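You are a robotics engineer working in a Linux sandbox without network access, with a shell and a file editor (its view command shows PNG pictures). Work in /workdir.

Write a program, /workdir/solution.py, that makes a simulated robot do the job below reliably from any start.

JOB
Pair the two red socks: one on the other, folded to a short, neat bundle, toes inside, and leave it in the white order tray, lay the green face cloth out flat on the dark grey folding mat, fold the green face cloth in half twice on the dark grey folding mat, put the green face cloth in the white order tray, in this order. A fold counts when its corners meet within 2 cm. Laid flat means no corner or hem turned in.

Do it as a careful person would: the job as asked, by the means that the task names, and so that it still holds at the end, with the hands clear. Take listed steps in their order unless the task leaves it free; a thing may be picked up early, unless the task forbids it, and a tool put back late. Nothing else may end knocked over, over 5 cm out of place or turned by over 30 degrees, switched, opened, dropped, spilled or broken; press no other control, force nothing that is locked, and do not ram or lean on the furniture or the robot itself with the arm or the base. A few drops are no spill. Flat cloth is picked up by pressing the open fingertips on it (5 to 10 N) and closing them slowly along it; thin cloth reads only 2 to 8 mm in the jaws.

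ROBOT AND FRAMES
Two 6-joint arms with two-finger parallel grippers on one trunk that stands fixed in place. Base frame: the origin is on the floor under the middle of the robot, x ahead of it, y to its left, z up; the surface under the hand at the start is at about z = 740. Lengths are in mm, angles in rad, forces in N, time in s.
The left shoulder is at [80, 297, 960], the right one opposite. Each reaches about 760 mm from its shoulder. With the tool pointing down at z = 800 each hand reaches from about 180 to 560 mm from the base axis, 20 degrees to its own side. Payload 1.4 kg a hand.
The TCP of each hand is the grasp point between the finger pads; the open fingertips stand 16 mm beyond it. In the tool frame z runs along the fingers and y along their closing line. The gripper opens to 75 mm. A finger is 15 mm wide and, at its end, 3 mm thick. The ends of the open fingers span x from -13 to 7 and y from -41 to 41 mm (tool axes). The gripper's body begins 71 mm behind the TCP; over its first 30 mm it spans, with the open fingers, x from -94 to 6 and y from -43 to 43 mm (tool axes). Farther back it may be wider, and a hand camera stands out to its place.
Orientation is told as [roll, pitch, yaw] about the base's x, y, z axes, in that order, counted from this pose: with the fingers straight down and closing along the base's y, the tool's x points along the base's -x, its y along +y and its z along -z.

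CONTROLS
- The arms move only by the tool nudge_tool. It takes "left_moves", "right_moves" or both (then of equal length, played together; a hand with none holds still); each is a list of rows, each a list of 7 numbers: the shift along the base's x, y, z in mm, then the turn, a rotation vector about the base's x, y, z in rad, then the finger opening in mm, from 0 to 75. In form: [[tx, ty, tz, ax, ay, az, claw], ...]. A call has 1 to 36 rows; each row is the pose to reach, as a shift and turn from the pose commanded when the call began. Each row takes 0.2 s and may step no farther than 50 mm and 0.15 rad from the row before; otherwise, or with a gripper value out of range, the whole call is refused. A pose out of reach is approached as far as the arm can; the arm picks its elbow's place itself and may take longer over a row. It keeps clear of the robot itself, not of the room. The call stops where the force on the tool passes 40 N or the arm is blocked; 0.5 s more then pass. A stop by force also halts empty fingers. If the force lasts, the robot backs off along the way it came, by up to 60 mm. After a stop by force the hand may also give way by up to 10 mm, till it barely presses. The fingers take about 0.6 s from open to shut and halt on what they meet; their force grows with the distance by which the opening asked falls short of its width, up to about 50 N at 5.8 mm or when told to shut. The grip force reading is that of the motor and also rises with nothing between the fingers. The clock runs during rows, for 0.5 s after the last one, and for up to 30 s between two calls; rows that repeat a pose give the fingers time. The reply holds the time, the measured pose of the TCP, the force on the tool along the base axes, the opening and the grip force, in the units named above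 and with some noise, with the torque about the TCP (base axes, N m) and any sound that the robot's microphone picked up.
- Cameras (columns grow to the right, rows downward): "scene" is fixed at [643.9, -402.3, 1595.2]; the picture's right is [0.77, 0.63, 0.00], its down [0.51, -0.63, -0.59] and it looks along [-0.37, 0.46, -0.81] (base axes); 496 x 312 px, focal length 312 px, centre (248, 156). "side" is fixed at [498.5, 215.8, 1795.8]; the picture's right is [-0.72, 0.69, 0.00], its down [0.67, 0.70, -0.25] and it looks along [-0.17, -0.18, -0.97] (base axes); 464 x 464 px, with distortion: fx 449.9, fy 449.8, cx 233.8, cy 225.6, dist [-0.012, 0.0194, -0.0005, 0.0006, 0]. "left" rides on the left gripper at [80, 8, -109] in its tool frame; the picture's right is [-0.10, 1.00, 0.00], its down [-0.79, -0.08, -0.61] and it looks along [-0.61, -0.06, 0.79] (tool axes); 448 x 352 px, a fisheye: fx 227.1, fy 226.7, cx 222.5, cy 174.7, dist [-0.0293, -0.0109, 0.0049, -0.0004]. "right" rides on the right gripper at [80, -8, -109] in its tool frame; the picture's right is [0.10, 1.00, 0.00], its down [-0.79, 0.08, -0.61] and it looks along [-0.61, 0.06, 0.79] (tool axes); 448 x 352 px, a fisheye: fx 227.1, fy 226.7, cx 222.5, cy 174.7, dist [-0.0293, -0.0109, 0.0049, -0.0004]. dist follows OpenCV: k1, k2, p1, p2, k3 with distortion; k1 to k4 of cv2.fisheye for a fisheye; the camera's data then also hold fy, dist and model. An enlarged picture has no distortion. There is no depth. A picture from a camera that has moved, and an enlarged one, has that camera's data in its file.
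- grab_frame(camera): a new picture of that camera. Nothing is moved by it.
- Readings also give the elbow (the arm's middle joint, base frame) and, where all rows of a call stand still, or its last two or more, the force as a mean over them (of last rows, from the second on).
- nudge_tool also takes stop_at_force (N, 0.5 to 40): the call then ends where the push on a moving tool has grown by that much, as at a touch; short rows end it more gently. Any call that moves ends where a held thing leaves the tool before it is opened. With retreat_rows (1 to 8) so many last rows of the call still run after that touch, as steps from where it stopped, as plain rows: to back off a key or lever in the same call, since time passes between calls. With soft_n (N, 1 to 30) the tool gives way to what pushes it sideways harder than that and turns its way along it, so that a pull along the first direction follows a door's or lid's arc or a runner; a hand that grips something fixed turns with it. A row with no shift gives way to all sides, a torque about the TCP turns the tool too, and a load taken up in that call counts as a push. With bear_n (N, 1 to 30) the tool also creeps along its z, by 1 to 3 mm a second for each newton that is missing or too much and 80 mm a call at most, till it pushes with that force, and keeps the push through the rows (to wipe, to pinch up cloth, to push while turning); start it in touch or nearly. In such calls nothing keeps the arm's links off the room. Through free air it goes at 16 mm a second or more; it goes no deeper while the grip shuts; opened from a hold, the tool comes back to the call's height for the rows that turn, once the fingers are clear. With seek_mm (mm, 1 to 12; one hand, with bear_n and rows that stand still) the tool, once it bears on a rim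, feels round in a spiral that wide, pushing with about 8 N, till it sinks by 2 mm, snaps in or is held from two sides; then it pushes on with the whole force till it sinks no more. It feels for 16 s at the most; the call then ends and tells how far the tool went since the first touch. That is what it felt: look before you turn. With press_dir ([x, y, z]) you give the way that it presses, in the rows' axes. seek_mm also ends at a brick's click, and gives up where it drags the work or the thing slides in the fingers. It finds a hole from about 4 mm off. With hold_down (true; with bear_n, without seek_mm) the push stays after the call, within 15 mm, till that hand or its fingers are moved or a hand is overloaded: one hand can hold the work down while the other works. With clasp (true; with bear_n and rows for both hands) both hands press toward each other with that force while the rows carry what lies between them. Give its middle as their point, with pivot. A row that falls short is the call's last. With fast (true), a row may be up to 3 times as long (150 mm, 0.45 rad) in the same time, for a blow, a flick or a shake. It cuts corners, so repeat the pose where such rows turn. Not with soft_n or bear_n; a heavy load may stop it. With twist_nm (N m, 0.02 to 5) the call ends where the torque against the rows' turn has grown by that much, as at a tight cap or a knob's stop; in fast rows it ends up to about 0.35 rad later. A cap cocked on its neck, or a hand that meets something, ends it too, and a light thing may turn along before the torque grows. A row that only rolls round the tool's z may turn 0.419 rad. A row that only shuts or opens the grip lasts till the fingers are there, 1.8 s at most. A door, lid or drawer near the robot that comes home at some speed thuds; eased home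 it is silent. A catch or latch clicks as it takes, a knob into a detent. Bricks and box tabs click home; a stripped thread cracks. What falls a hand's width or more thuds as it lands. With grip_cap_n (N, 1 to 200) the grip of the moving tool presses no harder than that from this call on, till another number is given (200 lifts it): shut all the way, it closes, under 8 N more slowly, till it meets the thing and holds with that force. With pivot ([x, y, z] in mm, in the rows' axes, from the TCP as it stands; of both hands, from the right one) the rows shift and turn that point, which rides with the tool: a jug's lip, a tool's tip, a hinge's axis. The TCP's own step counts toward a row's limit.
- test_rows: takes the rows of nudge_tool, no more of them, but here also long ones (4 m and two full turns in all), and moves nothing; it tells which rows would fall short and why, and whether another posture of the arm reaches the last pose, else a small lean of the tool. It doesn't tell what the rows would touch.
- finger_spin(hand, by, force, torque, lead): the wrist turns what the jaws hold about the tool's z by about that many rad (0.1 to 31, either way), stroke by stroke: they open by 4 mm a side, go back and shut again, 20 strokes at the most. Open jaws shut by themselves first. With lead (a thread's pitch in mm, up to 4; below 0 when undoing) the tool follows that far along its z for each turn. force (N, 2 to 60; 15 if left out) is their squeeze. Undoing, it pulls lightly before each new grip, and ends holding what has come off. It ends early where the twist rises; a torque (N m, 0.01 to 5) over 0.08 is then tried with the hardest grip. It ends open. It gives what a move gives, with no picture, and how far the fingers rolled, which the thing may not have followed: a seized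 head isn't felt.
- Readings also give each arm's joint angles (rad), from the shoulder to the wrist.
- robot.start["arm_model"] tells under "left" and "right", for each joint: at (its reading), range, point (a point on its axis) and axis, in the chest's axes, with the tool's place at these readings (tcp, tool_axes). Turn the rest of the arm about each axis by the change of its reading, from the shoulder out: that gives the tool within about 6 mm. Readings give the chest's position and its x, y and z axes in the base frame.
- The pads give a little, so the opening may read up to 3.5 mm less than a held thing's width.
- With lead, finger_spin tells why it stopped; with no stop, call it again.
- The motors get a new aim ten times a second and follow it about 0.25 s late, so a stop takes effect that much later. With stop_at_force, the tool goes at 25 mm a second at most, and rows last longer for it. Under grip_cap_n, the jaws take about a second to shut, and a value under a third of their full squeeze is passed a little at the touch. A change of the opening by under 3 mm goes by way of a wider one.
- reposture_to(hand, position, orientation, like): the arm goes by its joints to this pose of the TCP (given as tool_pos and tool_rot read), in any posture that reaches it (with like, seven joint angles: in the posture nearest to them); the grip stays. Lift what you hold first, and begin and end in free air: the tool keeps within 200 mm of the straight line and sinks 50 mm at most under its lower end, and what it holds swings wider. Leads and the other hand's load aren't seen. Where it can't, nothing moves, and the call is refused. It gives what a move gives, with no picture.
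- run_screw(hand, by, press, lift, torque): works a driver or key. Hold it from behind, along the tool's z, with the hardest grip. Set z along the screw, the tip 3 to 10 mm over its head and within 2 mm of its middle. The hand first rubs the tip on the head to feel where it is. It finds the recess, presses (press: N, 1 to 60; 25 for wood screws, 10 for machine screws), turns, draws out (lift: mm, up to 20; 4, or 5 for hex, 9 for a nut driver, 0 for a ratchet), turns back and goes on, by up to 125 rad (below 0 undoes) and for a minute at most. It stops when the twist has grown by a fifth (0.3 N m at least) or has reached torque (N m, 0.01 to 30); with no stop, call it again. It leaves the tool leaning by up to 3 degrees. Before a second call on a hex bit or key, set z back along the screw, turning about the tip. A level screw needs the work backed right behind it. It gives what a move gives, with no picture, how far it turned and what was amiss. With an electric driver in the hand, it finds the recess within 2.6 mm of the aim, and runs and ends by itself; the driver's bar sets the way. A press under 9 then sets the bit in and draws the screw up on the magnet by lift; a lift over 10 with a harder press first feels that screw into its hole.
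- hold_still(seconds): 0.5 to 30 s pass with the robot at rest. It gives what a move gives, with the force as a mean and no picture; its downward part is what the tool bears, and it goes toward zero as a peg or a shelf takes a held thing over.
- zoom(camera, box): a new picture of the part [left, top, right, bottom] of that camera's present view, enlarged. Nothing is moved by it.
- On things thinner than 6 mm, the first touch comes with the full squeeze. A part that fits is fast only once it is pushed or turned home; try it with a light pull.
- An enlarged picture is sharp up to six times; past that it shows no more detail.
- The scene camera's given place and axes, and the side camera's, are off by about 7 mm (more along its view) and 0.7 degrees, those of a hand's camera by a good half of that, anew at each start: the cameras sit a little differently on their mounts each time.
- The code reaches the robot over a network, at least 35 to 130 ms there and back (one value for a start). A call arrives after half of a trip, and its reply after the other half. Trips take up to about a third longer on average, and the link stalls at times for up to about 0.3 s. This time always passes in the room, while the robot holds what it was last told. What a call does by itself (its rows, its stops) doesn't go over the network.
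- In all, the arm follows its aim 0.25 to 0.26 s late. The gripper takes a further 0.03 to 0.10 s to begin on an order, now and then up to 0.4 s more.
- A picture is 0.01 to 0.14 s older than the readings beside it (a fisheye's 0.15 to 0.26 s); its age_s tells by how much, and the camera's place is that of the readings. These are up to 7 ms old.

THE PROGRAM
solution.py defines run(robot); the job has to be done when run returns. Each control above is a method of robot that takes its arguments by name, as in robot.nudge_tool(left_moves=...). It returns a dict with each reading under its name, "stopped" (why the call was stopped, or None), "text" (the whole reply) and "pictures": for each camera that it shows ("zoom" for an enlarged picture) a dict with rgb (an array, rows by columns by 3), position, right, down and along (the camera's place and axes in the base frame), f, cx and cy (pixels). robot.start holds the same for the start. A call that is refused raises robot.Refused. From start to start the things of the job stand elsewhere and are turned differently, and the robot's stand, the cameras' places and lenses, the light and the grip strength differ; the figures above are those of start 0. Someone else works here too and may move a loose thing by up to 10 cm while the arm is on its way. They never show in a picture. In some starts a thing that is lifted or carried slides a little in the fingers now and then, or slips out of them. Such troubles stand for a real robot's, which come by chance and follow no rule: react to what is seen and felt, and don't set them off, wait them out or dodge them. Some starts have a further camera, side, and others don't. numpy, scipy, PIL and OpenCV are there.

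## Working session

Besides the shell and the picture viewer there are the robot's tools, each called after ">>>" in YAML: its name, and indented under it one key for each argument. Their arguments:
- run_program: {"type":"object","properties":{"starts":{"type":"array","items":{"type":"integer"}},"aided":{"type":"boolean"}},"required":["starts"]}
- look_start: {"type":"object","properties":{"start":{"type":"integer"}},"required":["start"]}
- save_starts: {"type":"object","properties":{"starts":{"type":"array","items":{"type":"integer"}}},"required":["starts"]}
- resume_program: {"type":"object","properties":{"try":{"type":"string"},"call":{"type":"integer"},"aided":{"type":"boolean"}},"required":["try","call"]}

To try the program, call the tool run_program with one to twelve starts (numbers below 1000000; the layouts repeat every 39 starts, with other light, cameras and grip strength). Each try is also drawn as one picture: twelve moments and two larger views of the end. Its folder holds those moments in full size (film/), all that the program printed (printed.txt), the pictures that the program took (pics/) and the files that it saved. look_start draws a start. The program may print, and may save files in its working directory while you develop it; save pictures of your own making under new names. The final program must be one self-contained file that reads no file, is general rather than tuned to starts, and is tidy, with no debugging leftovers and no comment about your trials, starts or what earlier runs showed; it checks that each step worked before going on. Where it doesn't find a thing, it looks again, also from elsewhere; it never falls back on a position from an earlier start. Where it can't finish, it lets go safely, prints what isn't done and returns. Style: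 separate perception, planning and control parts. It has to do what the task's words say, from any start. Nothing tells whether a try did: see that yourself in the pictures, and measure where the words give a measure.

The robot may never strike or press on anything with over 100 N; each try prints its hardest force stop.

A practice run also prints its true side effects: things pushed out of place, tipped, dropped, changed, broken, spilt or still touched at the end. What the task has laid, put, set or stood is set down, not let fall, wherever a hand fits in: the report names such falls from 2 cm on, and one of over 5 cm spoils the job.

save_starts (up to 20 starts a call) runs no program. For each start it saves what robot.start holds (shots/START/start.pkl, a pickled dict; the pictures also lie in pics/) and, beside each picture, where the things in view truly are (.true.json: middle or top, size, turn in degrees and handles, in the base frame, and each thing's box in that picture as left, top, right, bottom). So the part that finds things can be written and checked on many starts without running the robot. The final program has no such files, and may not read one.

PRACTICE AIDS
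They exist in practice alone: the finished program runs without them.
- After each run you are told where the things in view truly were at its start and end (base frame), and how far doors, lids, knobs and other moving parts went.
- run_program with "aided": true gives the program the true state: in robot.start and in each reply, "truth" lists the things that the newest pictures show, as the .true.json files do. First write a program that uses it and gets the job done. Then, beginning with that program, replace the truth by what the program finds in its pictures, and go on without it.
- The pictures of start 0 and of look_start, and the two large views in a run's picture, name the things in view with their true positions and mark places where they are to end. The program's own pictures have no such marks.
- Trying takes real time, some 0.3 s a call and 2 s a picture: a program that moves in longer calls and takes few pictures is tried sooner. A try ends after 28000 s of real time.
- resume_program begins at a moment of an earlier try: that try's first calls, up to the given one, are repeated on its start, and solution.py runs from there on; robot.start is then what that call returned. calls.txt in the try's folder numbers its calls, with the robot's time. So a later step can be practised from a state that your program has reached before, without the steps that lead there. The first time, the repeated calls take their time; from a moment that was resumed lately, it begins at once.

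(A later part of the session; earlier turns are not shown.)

```bash
cd /workdir; cat src/p0_head.py src/p1_calib.py
```

```text
"""Pairs two socks, lays out and folds a face cloth, and puts both in the order tray.

Lengths are in mm and angles in rad, in the robot's base frame.
"""
from collections import namedtuple
from contextlib import suppress
from itertools import combinations, permutations, product

import cv2
import numpy as np
from scipy import ndimage, sparse
from scipy.optimize import least_squares
from scipy.sparse.csgraph import dijkstra
from scipy.spatial import cKDTree
from scipy.spatial.transform import Rotation

HANDS = ("left", "right")
SIDE = {"left": 1.0, "right": -1.0}
MAT_Z = 742.0                       # height of the work surface
TRAY_HEIGHT = 40.0
TRAY_SIZE = (340.0, 210.0)
TRAY_WALL = 6.0
CLOTH_SIDE = 278.0
SOCK_LENGTH = 308.0
SOCK_WIDTH = 62.0
THINNEST = 1.2                      # the jaws read more than this with any fabric in them
TIP = np.array([3.0, 0.0, 16.0])    # middle between the fingertips, in the tool frame
UP = np.array([0.0, 0.0, 1.0])


class Unfinished(Exception):
    """A step of the job could not be done."""


class Setback(Exception):
    """A manoeuvre went wrong; it can be tried again after a new look."""


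class Blocked(Setback):
    """A hand has met something hard."""


# ======================================================================================
# Geometry
# ======================================================================================

Pose = namedtuple("Pose", "p R")


def turn(vector):
    vector = np.asarray(vector, float)
    if vector.ndim == 1:
        return cv2.Rodrigues(vector)[0]
    return Rotation.from_rotvec(vector.reshape(-1, 3)).as_matrix().reshape(vector.shape + (3,))


def turn_vector(matrix):
    return Rotation.from_matrix(matrix).as_rotvec()


def length(v):
    return np.linalg.norm(v, axis=-1)


def dot(a, b):
    return (a * b).sum(-1)


def unit(v):
    return v / (np.linalg.norm(v, axis=-1, keepdims=True) + 1e-9)


def heading(v):
    return np.arctan2(v[..., 1], v[..., 0])


def direction(angle):
    return np.stack([np.cos(angle), np.sin(angle)], -1)


def left_of(v):
    return np.stack([-v[..., 1], v[..., 0]], -1)


def turned(v, angle):
    return np.cos(angle) * v + np.sin(angle) * left_of(v)


def wrap(angle, period=2 * np.pi):
    return (angle + period / 2) % period - period / 2


def at_height(xy, z):
    xy = np.asarray(xy, float)[..., :2]
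    return np.concatenate([xy, np.full(xy.shape[:-1] + (1,), float(z))], -1)


def level(xy):
    return at_height(xy, 0)


def tool_at(tip):
    """The TCP's pose for a pose of the fingertips."""
    return Pose(tip.p - tip.R @ TIP, tip.R)


def tool_axes(yaw, lean=0.0):
    """Tool turned by yaw about the vertical, its fingers leaning that way; the closing line is level."""
    return turn(np.multiply.outer(yaw, UP)) @ turn(np.multiply.outer(lean, [0, -1, 0])) @ np.diag([-1.0, 1.0, -1.0])


class Rect(namedtuple("Rect", "x y yaw long wide")):
    """A rectangle on the table."""

    @property
    def centre(self):
        return np.array([self.x, self.y])

    @property
    def axes(self):
        return np.array([direction(self.yaw), direction(self.yaw + np.pi / 2)])

    @property
    def corners(self):
        signs = np.array([[-1, -1], [1, -1], [1, 1], [-1, 1]])
        return self.centre + (signs * [self.long / 2, self.wide / 2]) @ self.axes

    def margin(self, points):
        """How far inside the rectangle the points lie."""
        local = (np.asarray(points)[..., :2] - self.centre) @ self.axes.T
        return (np.array([self.long, self.wide]) / 2 - np.abs(local)).min(-1)

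    @staticmethod
    def around(points):
        (x, y), (a, b), degrees = cv2.minAreaRect(np.asarray(points, np.float32))
        yaw = np.radians(degrees) + (np.pi / 2 if b > a else 0)
        return Rect(x, y, wrap(yaw, np.pi), max(a, b), min(a, b))


class View:
    """A picture with the camera that took it."""

    def __init__(self, picture):
        self.rgb = picture["rgb"]
        self.position = np.array(picture["position"], float)
        u, _, v = np.linalg.svd([picture["right"], picture["down"], picture["along"]])
        self.axes = u @ v
        self.focal = np.array([picture["f"], picture.get("fy", picture["f"])])
        self.middle = np.array([picture["cx"], picture["cy"]]) - 0.5
        self.dist = picture.get("dist")
        self.fisheye = picture.get("model") == "fisheye"

    def placed(self, position, axes):
        view = View.__new__(View)
        view.__dict__.update(self.__dict__, position=position, axes=axes)
        return view

    def _distort(self, xy):
        if self.dist is None:
            return xy
        r2 = (xy ** 2).sum(-1, keepdims=True)
        if self.fisheye:
            return xy * (1 + r2 * np.polyval(self.dist[::-1], r2))
        k1, k2, p1, p2, k3 = self.dist
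        cross = 2 * xy[..., :1] * xy[..., 1:]
        return xy * (1 + r2 * (k1 + r2 * (k2 + r2 * k3))) + cross * [p1, p2] + (r2 + 2 * xy ** 2) * [p2, p1]

    def pixels(self, points):
        q = (np.asarray(points, float) - self.position) @ self.axes.T
        if self.fisheye:
            xy = unit(q[..., :2]) * np.arctan2(length(q[..., :2]), q[..., 2])[..., None]
        else:
            xy = q[..., :2] / np.maximum(q[..., 2:], 1e-3)
        return self._distort(xy) * self.focal + self.middle

    def rays(self, pixels):
        seen = (np.asarray(pixels, float) - self.middle) / self.focal
        xy = seen
        for _ in range(0 if self.dist is None else 6):
            xy = xy + seen - self._distort(xy)
        if self.fisheye:
            angle = length(xy)[..., None]
            return np.concatenate([unit(xy) * np.sin(angle), np.cos(angle)], -1) @ self.axes
        return unit(np.concatenate([xy, np.ones_like(xy[..., :1])], -1)) @ self.axes

    def on_plane(self, pixels, z):
        rays = self.rays(pixels)
        return (self.position + rays * (z - self.position[2]) / rays[..., 2:])[..., :2]

    def sample(self, image, points):
        """Values of an image of this view at points in space; NaN outside the picture."""
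        uv = self.pixels(points)
        return ndimage.map_coordinates(np.asarray(image, np.float32), [uv[..., 1], uv[..., 0]],
                                       order=1, cval=np.nan)


class Grid:
    """A square-celled map of a part of the table; columns run along x and rows along y."""

    def __init__(self, low, high, cell):
        self.low, self.cell = np.asarray(low, float), cell
        self.xy = np.stack(np.meshgrid(np.arange(low[0], high[0], cell), np.arange(low[1], high[1], cell)), -1)

    def warp(self, view, z):
        uv = view.pixels(at_height(self.xy, z)).astype(np.float32)
        return cv2.remap(view.rgb, uv[..., 0], uv[..., 1], cv2.INTER_LINEAR)

    def place(self, cells):
        return self.low + np.asarray(cells, float) * self.cell

    def cells(self, xy):
        return (np.asarray(xy, float)[..., :2] - self.low) / self.cell

    def outline(self, mask):
        """The outer contour of a mask's largest part, anticlockwise."""
        contours, _ = cv2.findContours(mask.astype(np.uint8), cv2.RETR_EXTERNAL, cv2.CHAIN_APPROX_NONE)
        contour = max(contours, key=cv2.contourArea)
        return self.place(contour[::1 if cv2.contourArea(contour, True) > 0 else -1, 0])


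class Kinematics:
    """An arm: a swing, three pitch joints, a sideways wrist joint and a roll. Poses may be stacked."""

    # Balls that cover the fingers, the gripper and its camera (tool frame), then the wrist and the forearm.
    GRIPPER = np.array([[-6, 0, -20], [-22, 30, -92], [-22, -30, -92], [-74, 32, -92], [-74, -32, -92],
                        [-44, 0, -140], [35, 0, -125], [92, 0, -122]])
    RADII = np.array([24, 28, 28, 30, 30, 32, 14, 16, 36, 38, 40, 40, 40, 40])

    def __init__(self, model, chest):
        used = [i for i, axis in enumerate(model["axis"]) if length(np.array(axis)) > 0.5]
        points = np.array(model["point"])[used] + chest
        R = Rotation.from_matrix(np.array(model["tool_axes"]).T).as_matrix()
        knuckle = points[5] + R[:, 2] * ((points[4] - points[5]) @ R[:, 2])
        self.base = at_height(points[0], points[1, 2])
        self.shoulder = length(points[1] - self.base)
        self.links = length(np.diff([*points[1:4], knuckle], axis=0))
        self.knuckle = R.T @ (knuckle - model["tcp"] - chest)
        rest = self._bends(np.array([*points[1:4], knuckle]), unit(points[1] - self.base))
        self.limits = (np.array(model["range"]) - np.array(model["at"])[:, None])[used[1:4]] + rest[:, None]
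        self.limits[1, 0] = 0.2         # the elbow is never asked to stretch right out
        self.most_roll = model["range"][used[5]][1]

    @staticmethod
    def _bends(joints, out):
        links = np.diff(joints, axis=-2)
        return wrap(np.diff(np.arctan2(-links[..., 2], dot(links, out[..., None, :])), axis=-1, prepend=0))

    def solve(self, tool):
        """The places of shoulder, elbow, wrist and knuckle, the least angle to a pitch limit, and the roll."""
        knuckle, fingers = tool.p + tool.R @ self.knuckle, tool.R[..., 2]
        out = unit((knuckle - self.base) * [1, 1, 0])
        across = np.cross(UP, out)
        link = unit(fingers - dot(fingers, across)[..., None] * across)
        shoulder, wrist = self.base + self.shoulder * out, knuckle - self.links[2] * link
        span, way = length(wrist - shoulder)[..., None], unit(wrist - shoulder)
        along = (span ** 2 + self.links[0] ** 2 - self.links[1] ** 2) / (2 * span)
        elbow = shoulder + along * way + np.sqrt(np.maximum(self.links[0] ** 2 - along ** 2, 0)) * np.cross(way, across)
        joints = np.stack([shoulder, elbow, wrist, knuckle], -2)
        bends = self._bends(joints, out)
        slack = np.minimum(bends - self.limits[:, 0], self.limits[:, 1] - bends).min(-1)
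        back = np.cross(across, link)
        return joints, slack, np.arctan2(-dot(back, tool.R[..., 1]), dot(back, tool.R[..., 0]))

    def jacobian(self, tool):
        joints = self.solve(tool)[0]
        across = unit(np.cross(UP, joints[0] - self.base))
        axes = np.array([UP, across, across, across, unit(np.cross(across, tool.R[:, 2])), tool.R[:, 2]])
        return np.vstack([np.cross(axes, tool.p - np.array([self.base, *joints, joints[3]])).T, axes.T])

    def balls(self, tool):
        joints = self.solve(tool)[0]
        shoulder, elbow, wrist, knuckle = np.moveaxis(joints, -2, 0)
        motor = knuckle + 85 * unit(np.cross(tool.R[..., 2], np.cross(UP, shoulder - self.base)))
        arm = np.stack([motor] + [wrist + share * (elbow - wrist) for share in np.linspace(0, 1, 5)], -2)
        return np.concatenate([tool.p[..., None, :] + self.GRIPPER @ np.swapaxes(tool.R, -1, -2), arm], -2)


# ======================================================================================
# Perception: colours, the mat, and calibration against it
# ======================================================================================

def colours(rgb, blur=0.7):
    """Redness and yellowness (log ratios, so shade has no say) and brightness."""
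    image = cv2.GaussianBlur(rgb.astype(np.float32), (0, 0), blur) + 3
    r, g, b = np.log(image).transpose(2, 0, 1)
    return r - g, (r + g) / 2 - b, image.mean(2)


def red_mask(rgb):
    redness, _, bright = colours(rgb)
    return (redness > 0.33) & (bright > 22)


def green_mask(rgb):
    redness, yellowness, bright = colours(rgb)
    return (redness < -0.31) & (yellowness > 0.45 * redness - 0.05) & (bright > 12)


def parts(mask, least):
    """Connected parts of a mask with at least so many cells, largest first."""
    count, labels, stats, _ = cv2.connectedComponentsWithStats(mask.astype(np.uint8), connectivity=4)
    order = sorted(range(1, count), key=lambda i: -stats[i, cv2.CC_STAT_AREA])
    return [labels == i for i in order if stats[i, cv2.CC_STAT_AREA] >= least]


def opened(mask, size):
    disc = cv2.getStructuringElement(cv2.MORPH_ELLIPSE, (size, size))
    return cv2.morphologyEx(mask.astype(np.uint8), cv2.MORPH_OPEN, disc) > 0


def grown(mask, size):
    return cv2.dilate(mask.astype(np.uint8), cv2.getStructuringElement(cv2.MORPH_ELLIPSE, (size, size))) > 0


BENCH = Grid((100, -600), (900, 700), 2.0)


def bench_mask(redness, yellowness, bright):
    return (yellowness > 0.07) & (np.abs(redness - 0.04) < 0.15) & (bright > 70)


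def find_tray(view, last=None):
    """The tray's rim: a bright line round a white area on the yellow bench.

    Near the place where it was last seen, the tray is also found when a good part of it is hidden.
    """
    redness, yellowness, bright = colours(BENCH.warp(view, MAT_Z + TRAY_HEIGHT - 2), 0.8)
    bench = bench_mask(redness, yellowness, bright)
    if bench.sum() < 2000:
        return None
    light, tint = np.median(bright[bench]), np.median(yellowness[bench])
    pale = (yellowness < tint - 0.1) & (np.abs(redness) < 0.16)
    area = ((pale & (bright > 0.9 * light)).astype(np.float32) - (bench & (yellowness > tint - 0.07)))
    line = np.minimum(cv2.morphologyEx(np.log(bright), cv2.MORPH_TOPHAT, np.ones((9, 9))), 0.3) * (bright > 0.8 * light)
    around, best = Grid((-220, -220), (221, 221), BENCH.cell), (0.5 if last else 0.9, None)
    moved = length(BENCH.xy - last.centre) if last else 0
    doubt = 0.05 * (1 - np.exp(-(moved / 12) ** 2)) + (moved > 130)
    for yaw in np.arange(-0.6, 0.61, 0.015):
        depth = Rect(0, 0, yaw, *TRAY_SIZE).margin(around.xy)
        inside, outside, rim = depth > 0, (depth < -2) & (depth > -16), np.exp(-((depth - 3) / 3) ** 2)
        score = cv2.filter2D(area, -1, inside / inside.sum() - 0.6 * outside / outside.sum(), borderType=0)
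        score += cv2.filter2D(line, -1, 3 * rim / rim.sum(), borderType=0) - doubt
        if score.max() > best[0]:
            best = (score.max(), Rect(*BENCH.xy.reshape(-1, 2)[score.argmax()], yaw, *TRAY_SIZE))
    return best[1]


def find_mat(view):
    """The dark grey rectangle that the bench's yellow top surrounds, roughly."""
    top = BENCH.warp(view, MAT_Z)
    redness, yellowness, bright = colours(top, 1.0)
    bench = bench_mask(redness, yellowness, bright)
    if bench.sum() < 5000:
        return None
    light, tint = np.median(bright[bench]), np.median(yellowness[bench])
    grey = (np.abs(yellowness - tint + 0.36) < 0.15) & (np.abs(redness + 0.12) < 0.2)
    grey &= (bright > 0.33 * light) & (bright < 0.72 * light)
    best, best_score = None, 0.6
    for part in parts(opened(grey | grown(red_mask(top), 5), 9), 12000):
        rect = Rect.around(BENCH.xy[part])
        rim = grown(part, 13) & ~grown(part, 5)
        score = part.sum() * BENCH.cell ** 2 / (rect.long * rect.wide) * min(1, 2 * bench[rim].mean())
        if score > best_score and rect.long < 520:
            best, best_score = rect, score
    return best


def mat_edges(view, mat, reach=45):
    """Pixels on the mat's edges near where they are expected, as (edge number, pixels)."""
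    redness, yellowness, bright = colours(view.rgb)
    image = view.rgb.astype(np.float32)
    warmth = cv2.GaussianBlur(image[..., :2].mean(2) - image[..., 2], (0, 0), 0.6)
    across, found = np.arange(-reach, reach + 0.1, 0.5), []
    for number, (a, b) in enumerate(zip(mat.corners, np.roll(mat.corners, -1, 0))):
        along = np.arange(4, length(b - a) - 3, 4.0)
        points = at_height(a + along[:, None, None] * unit(b - a) - across[:, None] * left_of(unit(b - a)), MAT_Z)
        (red_in, red_out), (yellow_in, yellow_out), (bright_in, bright_out) = (
            (values[:, :-20], values[:, 20:]) for values in
            (view.sample(channel, points) for channel in (redness, yellowness, bright)))
        like_edge = (yellow_out - yellow_in > 0.2) & (np.abs(red_out - 0.04) < 0.2) & (np.abs(red_in + 0.12) < 0.18)
        like_edge &= (bright_in > 0.38 * bright_out) & (bright_in < 0.8 * bright_out)
        slope = ndimage.gaussian_filter1d(view.sample(warmth, points), 3, axis=1, order=1)[:, 10:-10]
        slope = np.nan_to_num(np.where(like_edge, slope, 0))
        rows = np.nonzero(slope.max(1) > 1)[0]
        if len(rows) < 15:
            continue
        columns = slope[rows].argmax(1) + 10
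        straight = on_one_line(along[rows], across[columns], 1.2)
        if straight.sum() >= 15:
            found.append((number, view.pixels(points[rows, columns][straight])))
    return found


def on_one_line(x, y, tolerance):
    """The largest set of points on one gently sloping line."""
    best = np.zeros(len(x), bool)
    for slope in np.arange(-0.2, 0.2, 0.004):
        rest = y - slope * x
        near = np.abs(rest[:, None] - rest) < tolerance
        best = max(best, near[near.sum(1).argmax()], key=np.sum)
    return best


def edge_misses(view, edges, mat):
    """How far off the mat's edges their pixels fall, for each edge."""
    corners = mat.corners
    return [(view.on_plane(pixels, MAT_Z) - corners[number]) @ left_of(unit(corners[(number + 1) % 4] - corners[number]))
            for number, pixels in edges]


def squared_up(close, wide, mat):
    """A close view, corrected as much as it takes to put the mat in its place in the wide view from the same spot."""
    edges = mat_edges(wide, mat, 30)

    def moved(view, x):
        return view.placed(view.position + 5 * x[:3], view.axes @ turn(0.012 * x[3:]))

    def misses(x):
        return np.concatenate([x] + [off / np.sqrt(0.3 * len(off)) for off in edge_misses(moved(wide, x), edges, mat)])

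    return moved(close, least_squares(misses, np.zeros(6), loss="soft_l1").x)


def finger_end(sign, gap):
    return np.array([5.3, sign * (gap / 2 + 2.3), 16.0])


def find_fingertips(view, tool, gap):
    """Where the dark fingertips show in their hand's picture, as (side, pixel)."""
    bright, found = cv2.GaussianBlur(view.rgb.max(2).astype(np.float32), (0, 0), 0.5), []
    for sign in (-1, 1):
        x, y = np.round(view.pixels(tool.p + tool.R @ finger_end(sign, gap))).astype(int) - [24, 22]
        window = bright[y:y + 62, x:x + 48]
        dark, behind = np.percentile(window, 6), np.median(window[:10])
        if behind < 1.8 * dark:
            continue
        finger = cv2.resize(window, None, fx=4, fy=4) < (dark + min(behind, 2.8 * dark)) / 2
        rows, columns = np.nonzero(parts(finger, 1)[0])
        end = rows < rows.min() + 8
        if rows.min() > 0 and np.ptp(columns[end]) < 32:
            found.append((sign, (np.array([columns[end].mean(), rows.min()]) + 0.5) / 4 - 0.5 + [x, y]))
    return found


Shot = namedtuple("Shot", "camera view edges tool jacobian tips gap")


class Calibration:
    """How far the cameras and the hands truly are from where they are said to be.

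    A fixed camera has a shift and a turn. A hand has an offset for each joint, a shift and
    a turn of the whole arm, and a shift and a turn of its camera on the gripper.
    """

    FIXED_SPREAD = np.repeat([6.0, 0.009], 3)
    HAND_SPREAD = np.r_[np.repeat([0.015, 0.035], 3), np.repeat([6.0, 0.01, 4.0, 0.005], 3)]

    def __init__(self, cameras, mat):
        self.mat = mat
        self.spread = {name: self.HAND_SPREAD if name in HANDS else self.FIXED_SPREAD for name in cameras}
        self.error = {name: 0 * spread for name, spread in self.spread.items()}

    def tool_error(self, hand, jacobian):
        error = self.error[hand]
        change = jacobian @ error[:6] + error[6:12]
        return change[:3], turn(change[3:])

    def true_tool(self, hand, read, jacobian):
        shift, twist = self.tool_error(hand, jacobian)
        return Pose(read.p + shift, twist @ read.R)

    def true_view(self, camera, view, tool=None, jacobian=None):
        error = self.error[camera]
        if camera not in HANDS:
            return view.placed(view.position + error[:3], view.axes @ turn(error[3:]))
        true = self.true_tool(camera, tool, jacobian)
        mount = tool.R.T @ (view.position - tool.p) + error[12:15]
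        return view.placed(true.p + true.R @ mount, view.axes @ tool.R @ turn(error[15:]) @ true.R.T)

    def _misses(self, shot):
        view = self.true_view(shot.camera, shot.view, shot.tool, shot.jacobian)
        misses = [off / np.sqrt(len(off) * (1.5 if shot.camera in HANDS else 0.2))
                  for off in edge_misses(view, shot.edges, self.mat)]
        for sign, pixel in shot.tips:
            true = self.true_tool(shot.camera, shot.tool, shot.jacobian)
            misses.append((view.pixels(true.p + true.R @ finger_end(sign, shot.gap)) - pixel) / 2)
        return misses

    def fit(self, shots):
        """Fits all errors and the mat to the mat's edges and the fingertips in the shots."""
        names, mat = list(self.spread), np.array(self.mat)
        splits = np.cumsum([len(self.spread[name]) for name in names])

        def misses(x):
            *errors, change = np.split(x, splits)
            self.error = {name: error * self.spread[name] for name, error in zip(names, errors)}
            self.mat = Rect(*(mat + change * [50, 50, 0.2, 50, 50]))
            return np.concatenate([x] + [miss for shot in shots for miss in self._misses(shot)])

        def outliers_lightly(squares):
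            soft = 1 + squares / 0.5
            rho = np.array([0.5 * np.log(soft), 1 / soft, -2 / soft ** 2])
            rho[:, :splits[-1] + 5] = [squares[:splits[-1] + 5], np.ones(splits[-1] + 5), np.zeros(splits[-1] + 5)]
            return rho

        rough = least_squares(misses, np.zeros(splits[-1] + 5), loss="soft_l1", max_nfev=8)
        misses(least_squares(misses, rough.x, loss=outliers_lightly, max_nfev=8).x)
```

```bash
cd /workdir; cat src/p2_socks.py src/p3_cloth.py src/p3_eyes.py
```

```text
# ======================================================================================
# Perception: socks
# ======================================================================================

class Sock(namedtuple("Sock", "toe heel cuff width points")):
    """A sock lying flat: its middle line from the toe by the heel to the cuff, and the points it covers."""

    @property
    def foot(self):
        return length(self.heel - self.toe)

    @property
    def size(self):
        return self.foot + length(self.cuff - self.heel)

    @property
    def bulge(self):
        """The way in which the heel stands out."""
        aside = left_of(unit(self.cuff - self.toe))
        return aside * np.sign(aside @ (self.heel - self.toe))

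    def at(self, s):
        """The point so far from the toe, and the way to the cuff there."""
        way = unit(self.heel - self.toe) if s < self.foot else unit(self.cuff - self.heel)
        return self.heel + (s - self.foot) * way, way


def read_sock(sight, cuffward=None):
    """Fits a bent middle line to a strip. Its cuff is the end that lies cuffward or, that unknown, the blunter one."""
    points, cell = sight.grid.xy[::2, ::2][sight.mask[::2, ::2]], 2 * sight.grid.cell
    pairs = cKDTree(points).query_pairs(2.3 * cell, output_type="ndarray")
    graph = sparse.coo_matrix((length(points[pairs[:, 0]] - points[pairs[:, 1]]), pairs.T), (len(points),) * 2)
    far = dijkstra(graph, False, 0)
    for _ in range(2):
        near, far = far, dijkstra(graph, False, np.where(np.isfinite(far), far, 0).argmax())
    share = near / (near + far)
    ends = []
    for half in (share, 1 - share):
        outer, inner = (points[(half > low) & (half < low + 0.12)].mean(0) for low in (0.14, 0.28))
        way, limb = unit(outer - inner), points[half < 0.42]
        for _ in range(3):
            along, across = (limb - outer) @ way, (limb - outer) @ left_of(way)
            stations = along.max() - np.linspace(0.12, 0.34, 12) * far[np.isfinite(far)].max()
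            slices = [across[np.abs(along - s) < 3] for s in stations]
            known = [(s, (c.min() + c.max()) / 2, np.ptp(c)) for s, c in zip(stations, slices) if len(c)]
            s, middle, width = np.transpose(known)
            slope, offset = np.polyfit(s, middle, 1)
            outer, way = outer + offset * left_of(way), unit(way + slope * left_of(way))
        along = (limb - outer) @ way
        reach = np.percentile(along, 99.5)
        ends.append(((along > reach - 14).sum() if cuffward is None else way @ cuffward, outer + reach * way, way, np.median(width) + cell))
    (_, toe, toe_way, width), (_, cuff, cuff_way, _) = sorted(ends, key=lambda end: end[0])
    heel = points[np.abs(share - 0.5) < 0.03].mean(0)
    if abs(toe_way @ left_of(cuff_way)) > 0.3:
        crossing = toe + toe_way * np.linalg.solve(np.c_[toe_way, -cuff_way], cuff - toe)[0]
        heel = crossing if length(crossing - heel) < 45 else heel
    return Sock(toe, heel, cuff, width, points)


def is_flat_sock(sight, sock):
    return abs(sock.size / SOCK_LENGTH - 1) < 0.1 and 0.7 < sight.area / (SOCK_LENGTH * SOCK_WIDTH) < 1.15


def is_pair(sight, sock):
    """Whether one sock lies on the other all along, the toes perhaps folded in."""
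    return 130 < sock.size < 1.12 * SOCK_LENGTH and sight.area < SOCK_WIDTH * (sock.size + 70)


def is_bundle(sight):
    return Rect.around(sight.outline).long < 150


# ======================================================================================
# Perception: the face cloth
# ======================================================================================

Corner = namedtuple("Corner", "p inward angle score")


def evenly(outline, step=1.0):
    """A closed outline, smoothed a little and sampled at equal steps."""
    points = ndimage.gaussian_filter1d(outline, 1.2, axis=0, mode="wrap")
    points = np.vstack([points, points[:1]])
    along = np.r_[0, np.cumsum(length(np.diff(points, axis=0)))]
    return np.stack([np.interp(np.arange(0, along[-1], step), along, values) for values in points.T], -1)


def find_corners(outline):
    """The outline's outward bends, each scored by how much it looks like a corner of the cloth."""
    def bend(reach):
        return wrap(heading(np.roll(outline, -reach, 0) - outline) - heading(outline - np.roll(outline, reach, 0)))

    sharp = bend(8) + bend(18)
    corners = []
    for peak in np.nonzero((sharp == ndimage.maximum_filter1d(sharp, 25, mode="wrap")) & (sharp > 0.9))[0]:
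        lines, runs = [], []
        for sign in (-1, 1):
            side = outline[(peak + sign * np.arange(4, 150)) % len(outline)]
            way = np.linalg.svd(side[:24] - side[:24].mean(0))[2][0]
            way = way * np.sign(way @ (side[23] - side[0]))
            astray = np.abs((side - side[:24].mean(0)) @ left_of(way)) > 1.5 + 0.08 * np.arange(len(side))
            lines.append((side[:24].mean(0), way))
            runs.append(astray.argmax() if astray.any() else len(side))
        (a, way_a), (b, way_b) = lines
        angle = np.arccos(np.clip(way_a @ way_b, -1, 1))
        point, blunt = outline[peak], 10.0
        if 0.3 < angle < 2.6:
            crossing = a + way_a * np.linalg.solve(np.c_[way_a, -way_b], b - a)[0]
            blunt = length(crossing - point)
            point = crossing if blunt < 6 else point
        score = np.exp(-((angle - np.pi / 2) / 0.4) ** 2 - (max(blunt - 2.5, 0) / 3) ** 2)
        corners.append(Corner(point, unit(way_a + way_b), angle, score * np.prod(1 - np.exp(-np.array(runs) / 35))))
    return corners


class Sight:
    """One thing as a picture shows it, mapped onto the plane that it lies in."""

    def __init__(self, grid, top, mask, z, colour):
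        self.grid, self.top, self.mask, self.z, self.colour = grid, top, ndimage.binary_fill_holes(mask), z, colour
        self.alike = (self.mask | colour(top)).astype(np.float32)
        self.outline = evenly(grid.outline(self.mask))
        self.points = grid.xy[self.mask]
        self.centre = self.points.mean(0)
        self.area = len(self.points) * grid.cell ** 2

    def covers(self, xy):
        """Whether the thing, or another of its colour, covers the points."""
        columns, rows = np.moveaxis(self.grid.cells(xy), -1, 0)
        return ndimage.map_coordinates(self.alike, [rows, columns], order=1)

    def rim(self, way):
        """The point of the outline that lies the given way from the centre."""
        return self.outline[(unit(self.outline - self.centre) @ way).argmax()]

    def shade(self):
        """Brightness against its surroundings within the thing, as a log ratio; creases show dark."""
        inside = cv2.erode(self.mask.astype(np.uint8), np.ones((7, 7))).astype(np.float32)
        light = np.log(colours(self.top, 1.0)[2])
        around = cv2.GaussianBlur(light * inside, (0, 0), 14) / (cv2.GaussianBlur(inside, (0, 0), 14) + 1e-6)
        return (light - around) * inside


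def four_corners(outline):
    """The four-sided figure that the outline's straight sides make, anticlockwise from the near right."""
    corners = Rect.around(outline).corners
    corners = np.roll(corners, -np.argmin(unit(corners - np.roll(corners, -1, 0))[:, 0]), 0)
    for _ in range(2):
        ends = []
        for a, b in zip(corners, np.roll(corners, -1, 0)):
            way = unit(b - a)
            along, aside = (outline - a) @ way, (outline - a) @ left_of(way)
            side = (np.abs(aside) < 25) & (along > 15) & (along < length(b - a) - 15)
            if side.sum() < 10:
                return corners
            slope, offset = np.polyfit(along[side], aside[side], 1)
            ends.append((a + offset * left_of(way), way + slope * left_of(way)))
        corners = np.array([p + u * np.linalg.solve(np.c_[u, -v], q - p)[0]
                            for (p, u), (q, v) in zip(ends, ends[-1:] + ends[:-1])])
    return corners


def is_folded(sight, corners, folds):
    """Whether the cloth lies smooth, in the shape that it has after so many true folds."""
    sides = length(corners - np.roll(corners, -1, 0))
    cut_off = cKDTree(sight.outline).query(corners)[0].max()
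    if folds == 0:
        return sides.min() > 265 and np.ptp(sides) < 13 and cut_off < 10 and (sight.shade() < -0.08).sum() < 900
    deep, wide = sides[::2], sides[1::2]
    if folds == 1:
        return 125 < deep.min() and deep.max() < 156 and 262 < wide.min() and wide.max() < 302 and cut_off < 25
    return 120 < sides.min() and sides.max() < 166 and cut_off < 30


def drift(view, sight, point, reach=20):
    """How far from the sight a hand's picture shows the thing around a point, and the share that still differs."""
    grid = Grid(point[:2] - 90, point[:2] + 90, 1.5)
    top = grid.warp(view, sight.z)
    seen = sight.colour(top)
    known = (length(grid.xy - point[:2]) < 85) & (view.pixels(at_height(grid.xy, sight.z))[..., 1] < 150)
    known &= top.max(2) > 0
    xy, seen = grid.xy[known], seen[known]

    def differs(shift):
        return np.abs(sight.covers(xy - shift) - seen).mean()

    best = np.zeros(2)
    for step in (reach / 3, reach / 9, reach / 27):
        best = min((best + step * np.array(s) for s in product(range(-2, 3), repeat=2)),
                   key=lambda shift: differs(shift) + 4e-5 * shift @ shift)
    return best, differs(best)


# ======================================================================================
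# Perception: looking for things
# ======================================================================================

LOOKOUTS = (("left", (470, 330, 1080)), ("right", (470, -270, 1080)), ("left", (470, 60, 1080)))


def box_points(low, high, height=0.0):
    return np.array(list(product((low[0], high[0]), (low[1], high[1]), (MAT_Z, MAT_Z + height))))


class Eyes:
    """Finds things on the bench: with the fixed cameras and, failing that, with a raised hand's camera."""

    def __init__(self, body):
        self.body = body
        self.doubted = False

    def _views(self):
        for camera in self.body.fixed:
            yield camera, self.body.picture(camera)
        for hand, place in LOOKOUTS:
            with suppress(Setback):
                self.body.move({hand: [Way(place, tool_axes(0.0, 0.6))]}, rest=4)
            view = self.body.picture(hand)
            self.body.park([hand])
            yield hand, view

    def calibrate(self):
        """Finds the mat and measures the cameras' and the hands' errors against it."""
        body, shots = self.body, []
        mat = next(filter(None, (find_mat(view) for _, view in self._views())), None)
        if mat is None:
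            raise Unfinished("the folding mat was not found")
        for camera in body.fixed:
            view = body.raw_close_up(camera, box_points(mat.corners.min(0) - 30, mat.corners.max(0) + 30))
            shots.append(Shot(camera, view, mat_edges(view, mat), None, None, [], 0))
        for ahead, aside, z, yaw, lean in ((-70, 150, 930, -0.3, 0.2), (-70, 160, 825, -0.8, 0.0),
                                           (-40, 130, 825, 0.5, 0.1), (90, 140, 830, -0.3, 0.5)):
            ways = {}
            for hand, arm in body.arms.items():
                reach = mat.centre + [ahead, aside * SIDE[hand]] - arm.chain.base[:2]
                place = arm.chain.base[:2] + unit(reach) * min(length(reach), 460 + 200 * lean)
                ways[hand] = [Way(at_height(place, z), tool_axes(yaw * SIDE[hand], lean))]
            with suppress(Setback):
                body.move(ways, rest=4)
            for hand, arm in body.arms.items():
                view = body.raw_picture(hand)
                shots.append(Shot(hand, view, mat_edges(view, mat), arm.read, arm.jacobian,
                                  find_fingertips(view, arm.read, arm.opening), arm.opening))
        calibration = Calibration(body.plain, mat)
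        calibration.fit(shots)
        body.use(calibration)
        body.park()

    def mat(self):
        """Looks for the mat again, in case it has been moved; it lies bare."""
        known, seen = self.body.calibration.mat, find_mat(self.body.picture(self.body.fixed[0]))
        if seen and abs(seen.long - known.long) + abs(seen.wide - known.wide) < 25 < length(seen.centre - known.centre):
            self.body.calibration.mat = seen

    def tray(self):
        """Finds the tray; the hands are empty."""
        for _, view in self._views():
            tray = find_tray(view, self.body.space.tray)
            if tray:
                self.body.space.tray = tray
                return tray
        raise Unfinished("the order tray was not found")

    def tray_shift(self):
        """How far the tray has been moved since it was last seen; the hands may be at work."""
        last = self.body.space.tray
        tray = find_tray(self.body.picture(self.body.fixed[0]), last)
        if tray is None or length(tray.centre - last.centre) < 12:
            return np.zeros(3)
        self.body.space.tray = tray
        return level(tray.centre - last.centre)

    def find(self, colour, name, z):
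        """The Sights of the things of a colour, largest first, mapped at the height z."""
        coarse = Grid(BENCH.low, BENCH.xy[-1, -1], 3.0)
        for camera, view in self._views():
            found = parts(colour(coarse.warp(view, z)), 400)
            if found:
                points = coarse.xy[np.any(found, 0)]
                low, high = points.min(0) - 25, points.max(0) + 25
                if camera not in HANDS:
                    view = self.body.close_up(camera, box_points(low, high, 15))
                grid = Grid(low, high, 1.0)
                top = grid.warp(view, z)
                found = parts(opened(colour(top), 3), 3000)
                if found:
                    return [Sight(grid, top, mask, z, colour) for mask in found]
        raise Unfinished(f"{name} could not be found")

    def from_above(self, sight):
        """The same thing as a hand's camera shows it from above, where nothing hides or distorts its outline."""
        body, (hand, pose) = self.body, self.body.space.lookout(sight.outline)
        grid = Grid(sight.outline.min(0) - 30, sight.outline.max(0) + 30, 1.0)
        body.move({hand: [Way(at_height(pose.p, max(pose.p[2], 920)), pose.R), Way(*pose)]}, speed=240, rest=3)
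        wide = body.picture(hand)
        close = body.close_up(hand, at_height(sight.outline + 22 * unit(sight.outline - sight.centre), MAT_Z), wide)
        body.park([hand])
        top = grid.warp(squared_up(close, wide, body.calibration.mat), sight.z)
        found = parts(opened(sight.colour(top), 3), 0.5 * sight.area)
        if not found:
            raise Setback("the fabric is not where it was")
        return Sight(grid, top, found[0], sight.z, sight.colour)

    def recheck(self, sight, grips):
        """The grips, corrected by what each hovering hand sees. A thing that has been moved is looked for anew."""
        drifts = {hand: drift(self.body.picture(hand), sight, grip.p) for hand, grip in grips.items()}
        self.doubted = not self.doubted and any(differs > 0.12 or length(shift) > 15 for shift, differs in drifts.values())
        if self.doubted:
            raise Setback("the fabric is not where it was")
        return {hand: grips[hand]._replace(p=grips[hand].p + level(shift) * (differs < 0.07))
                for hand, (shift, differs) in drifts.items()}
```

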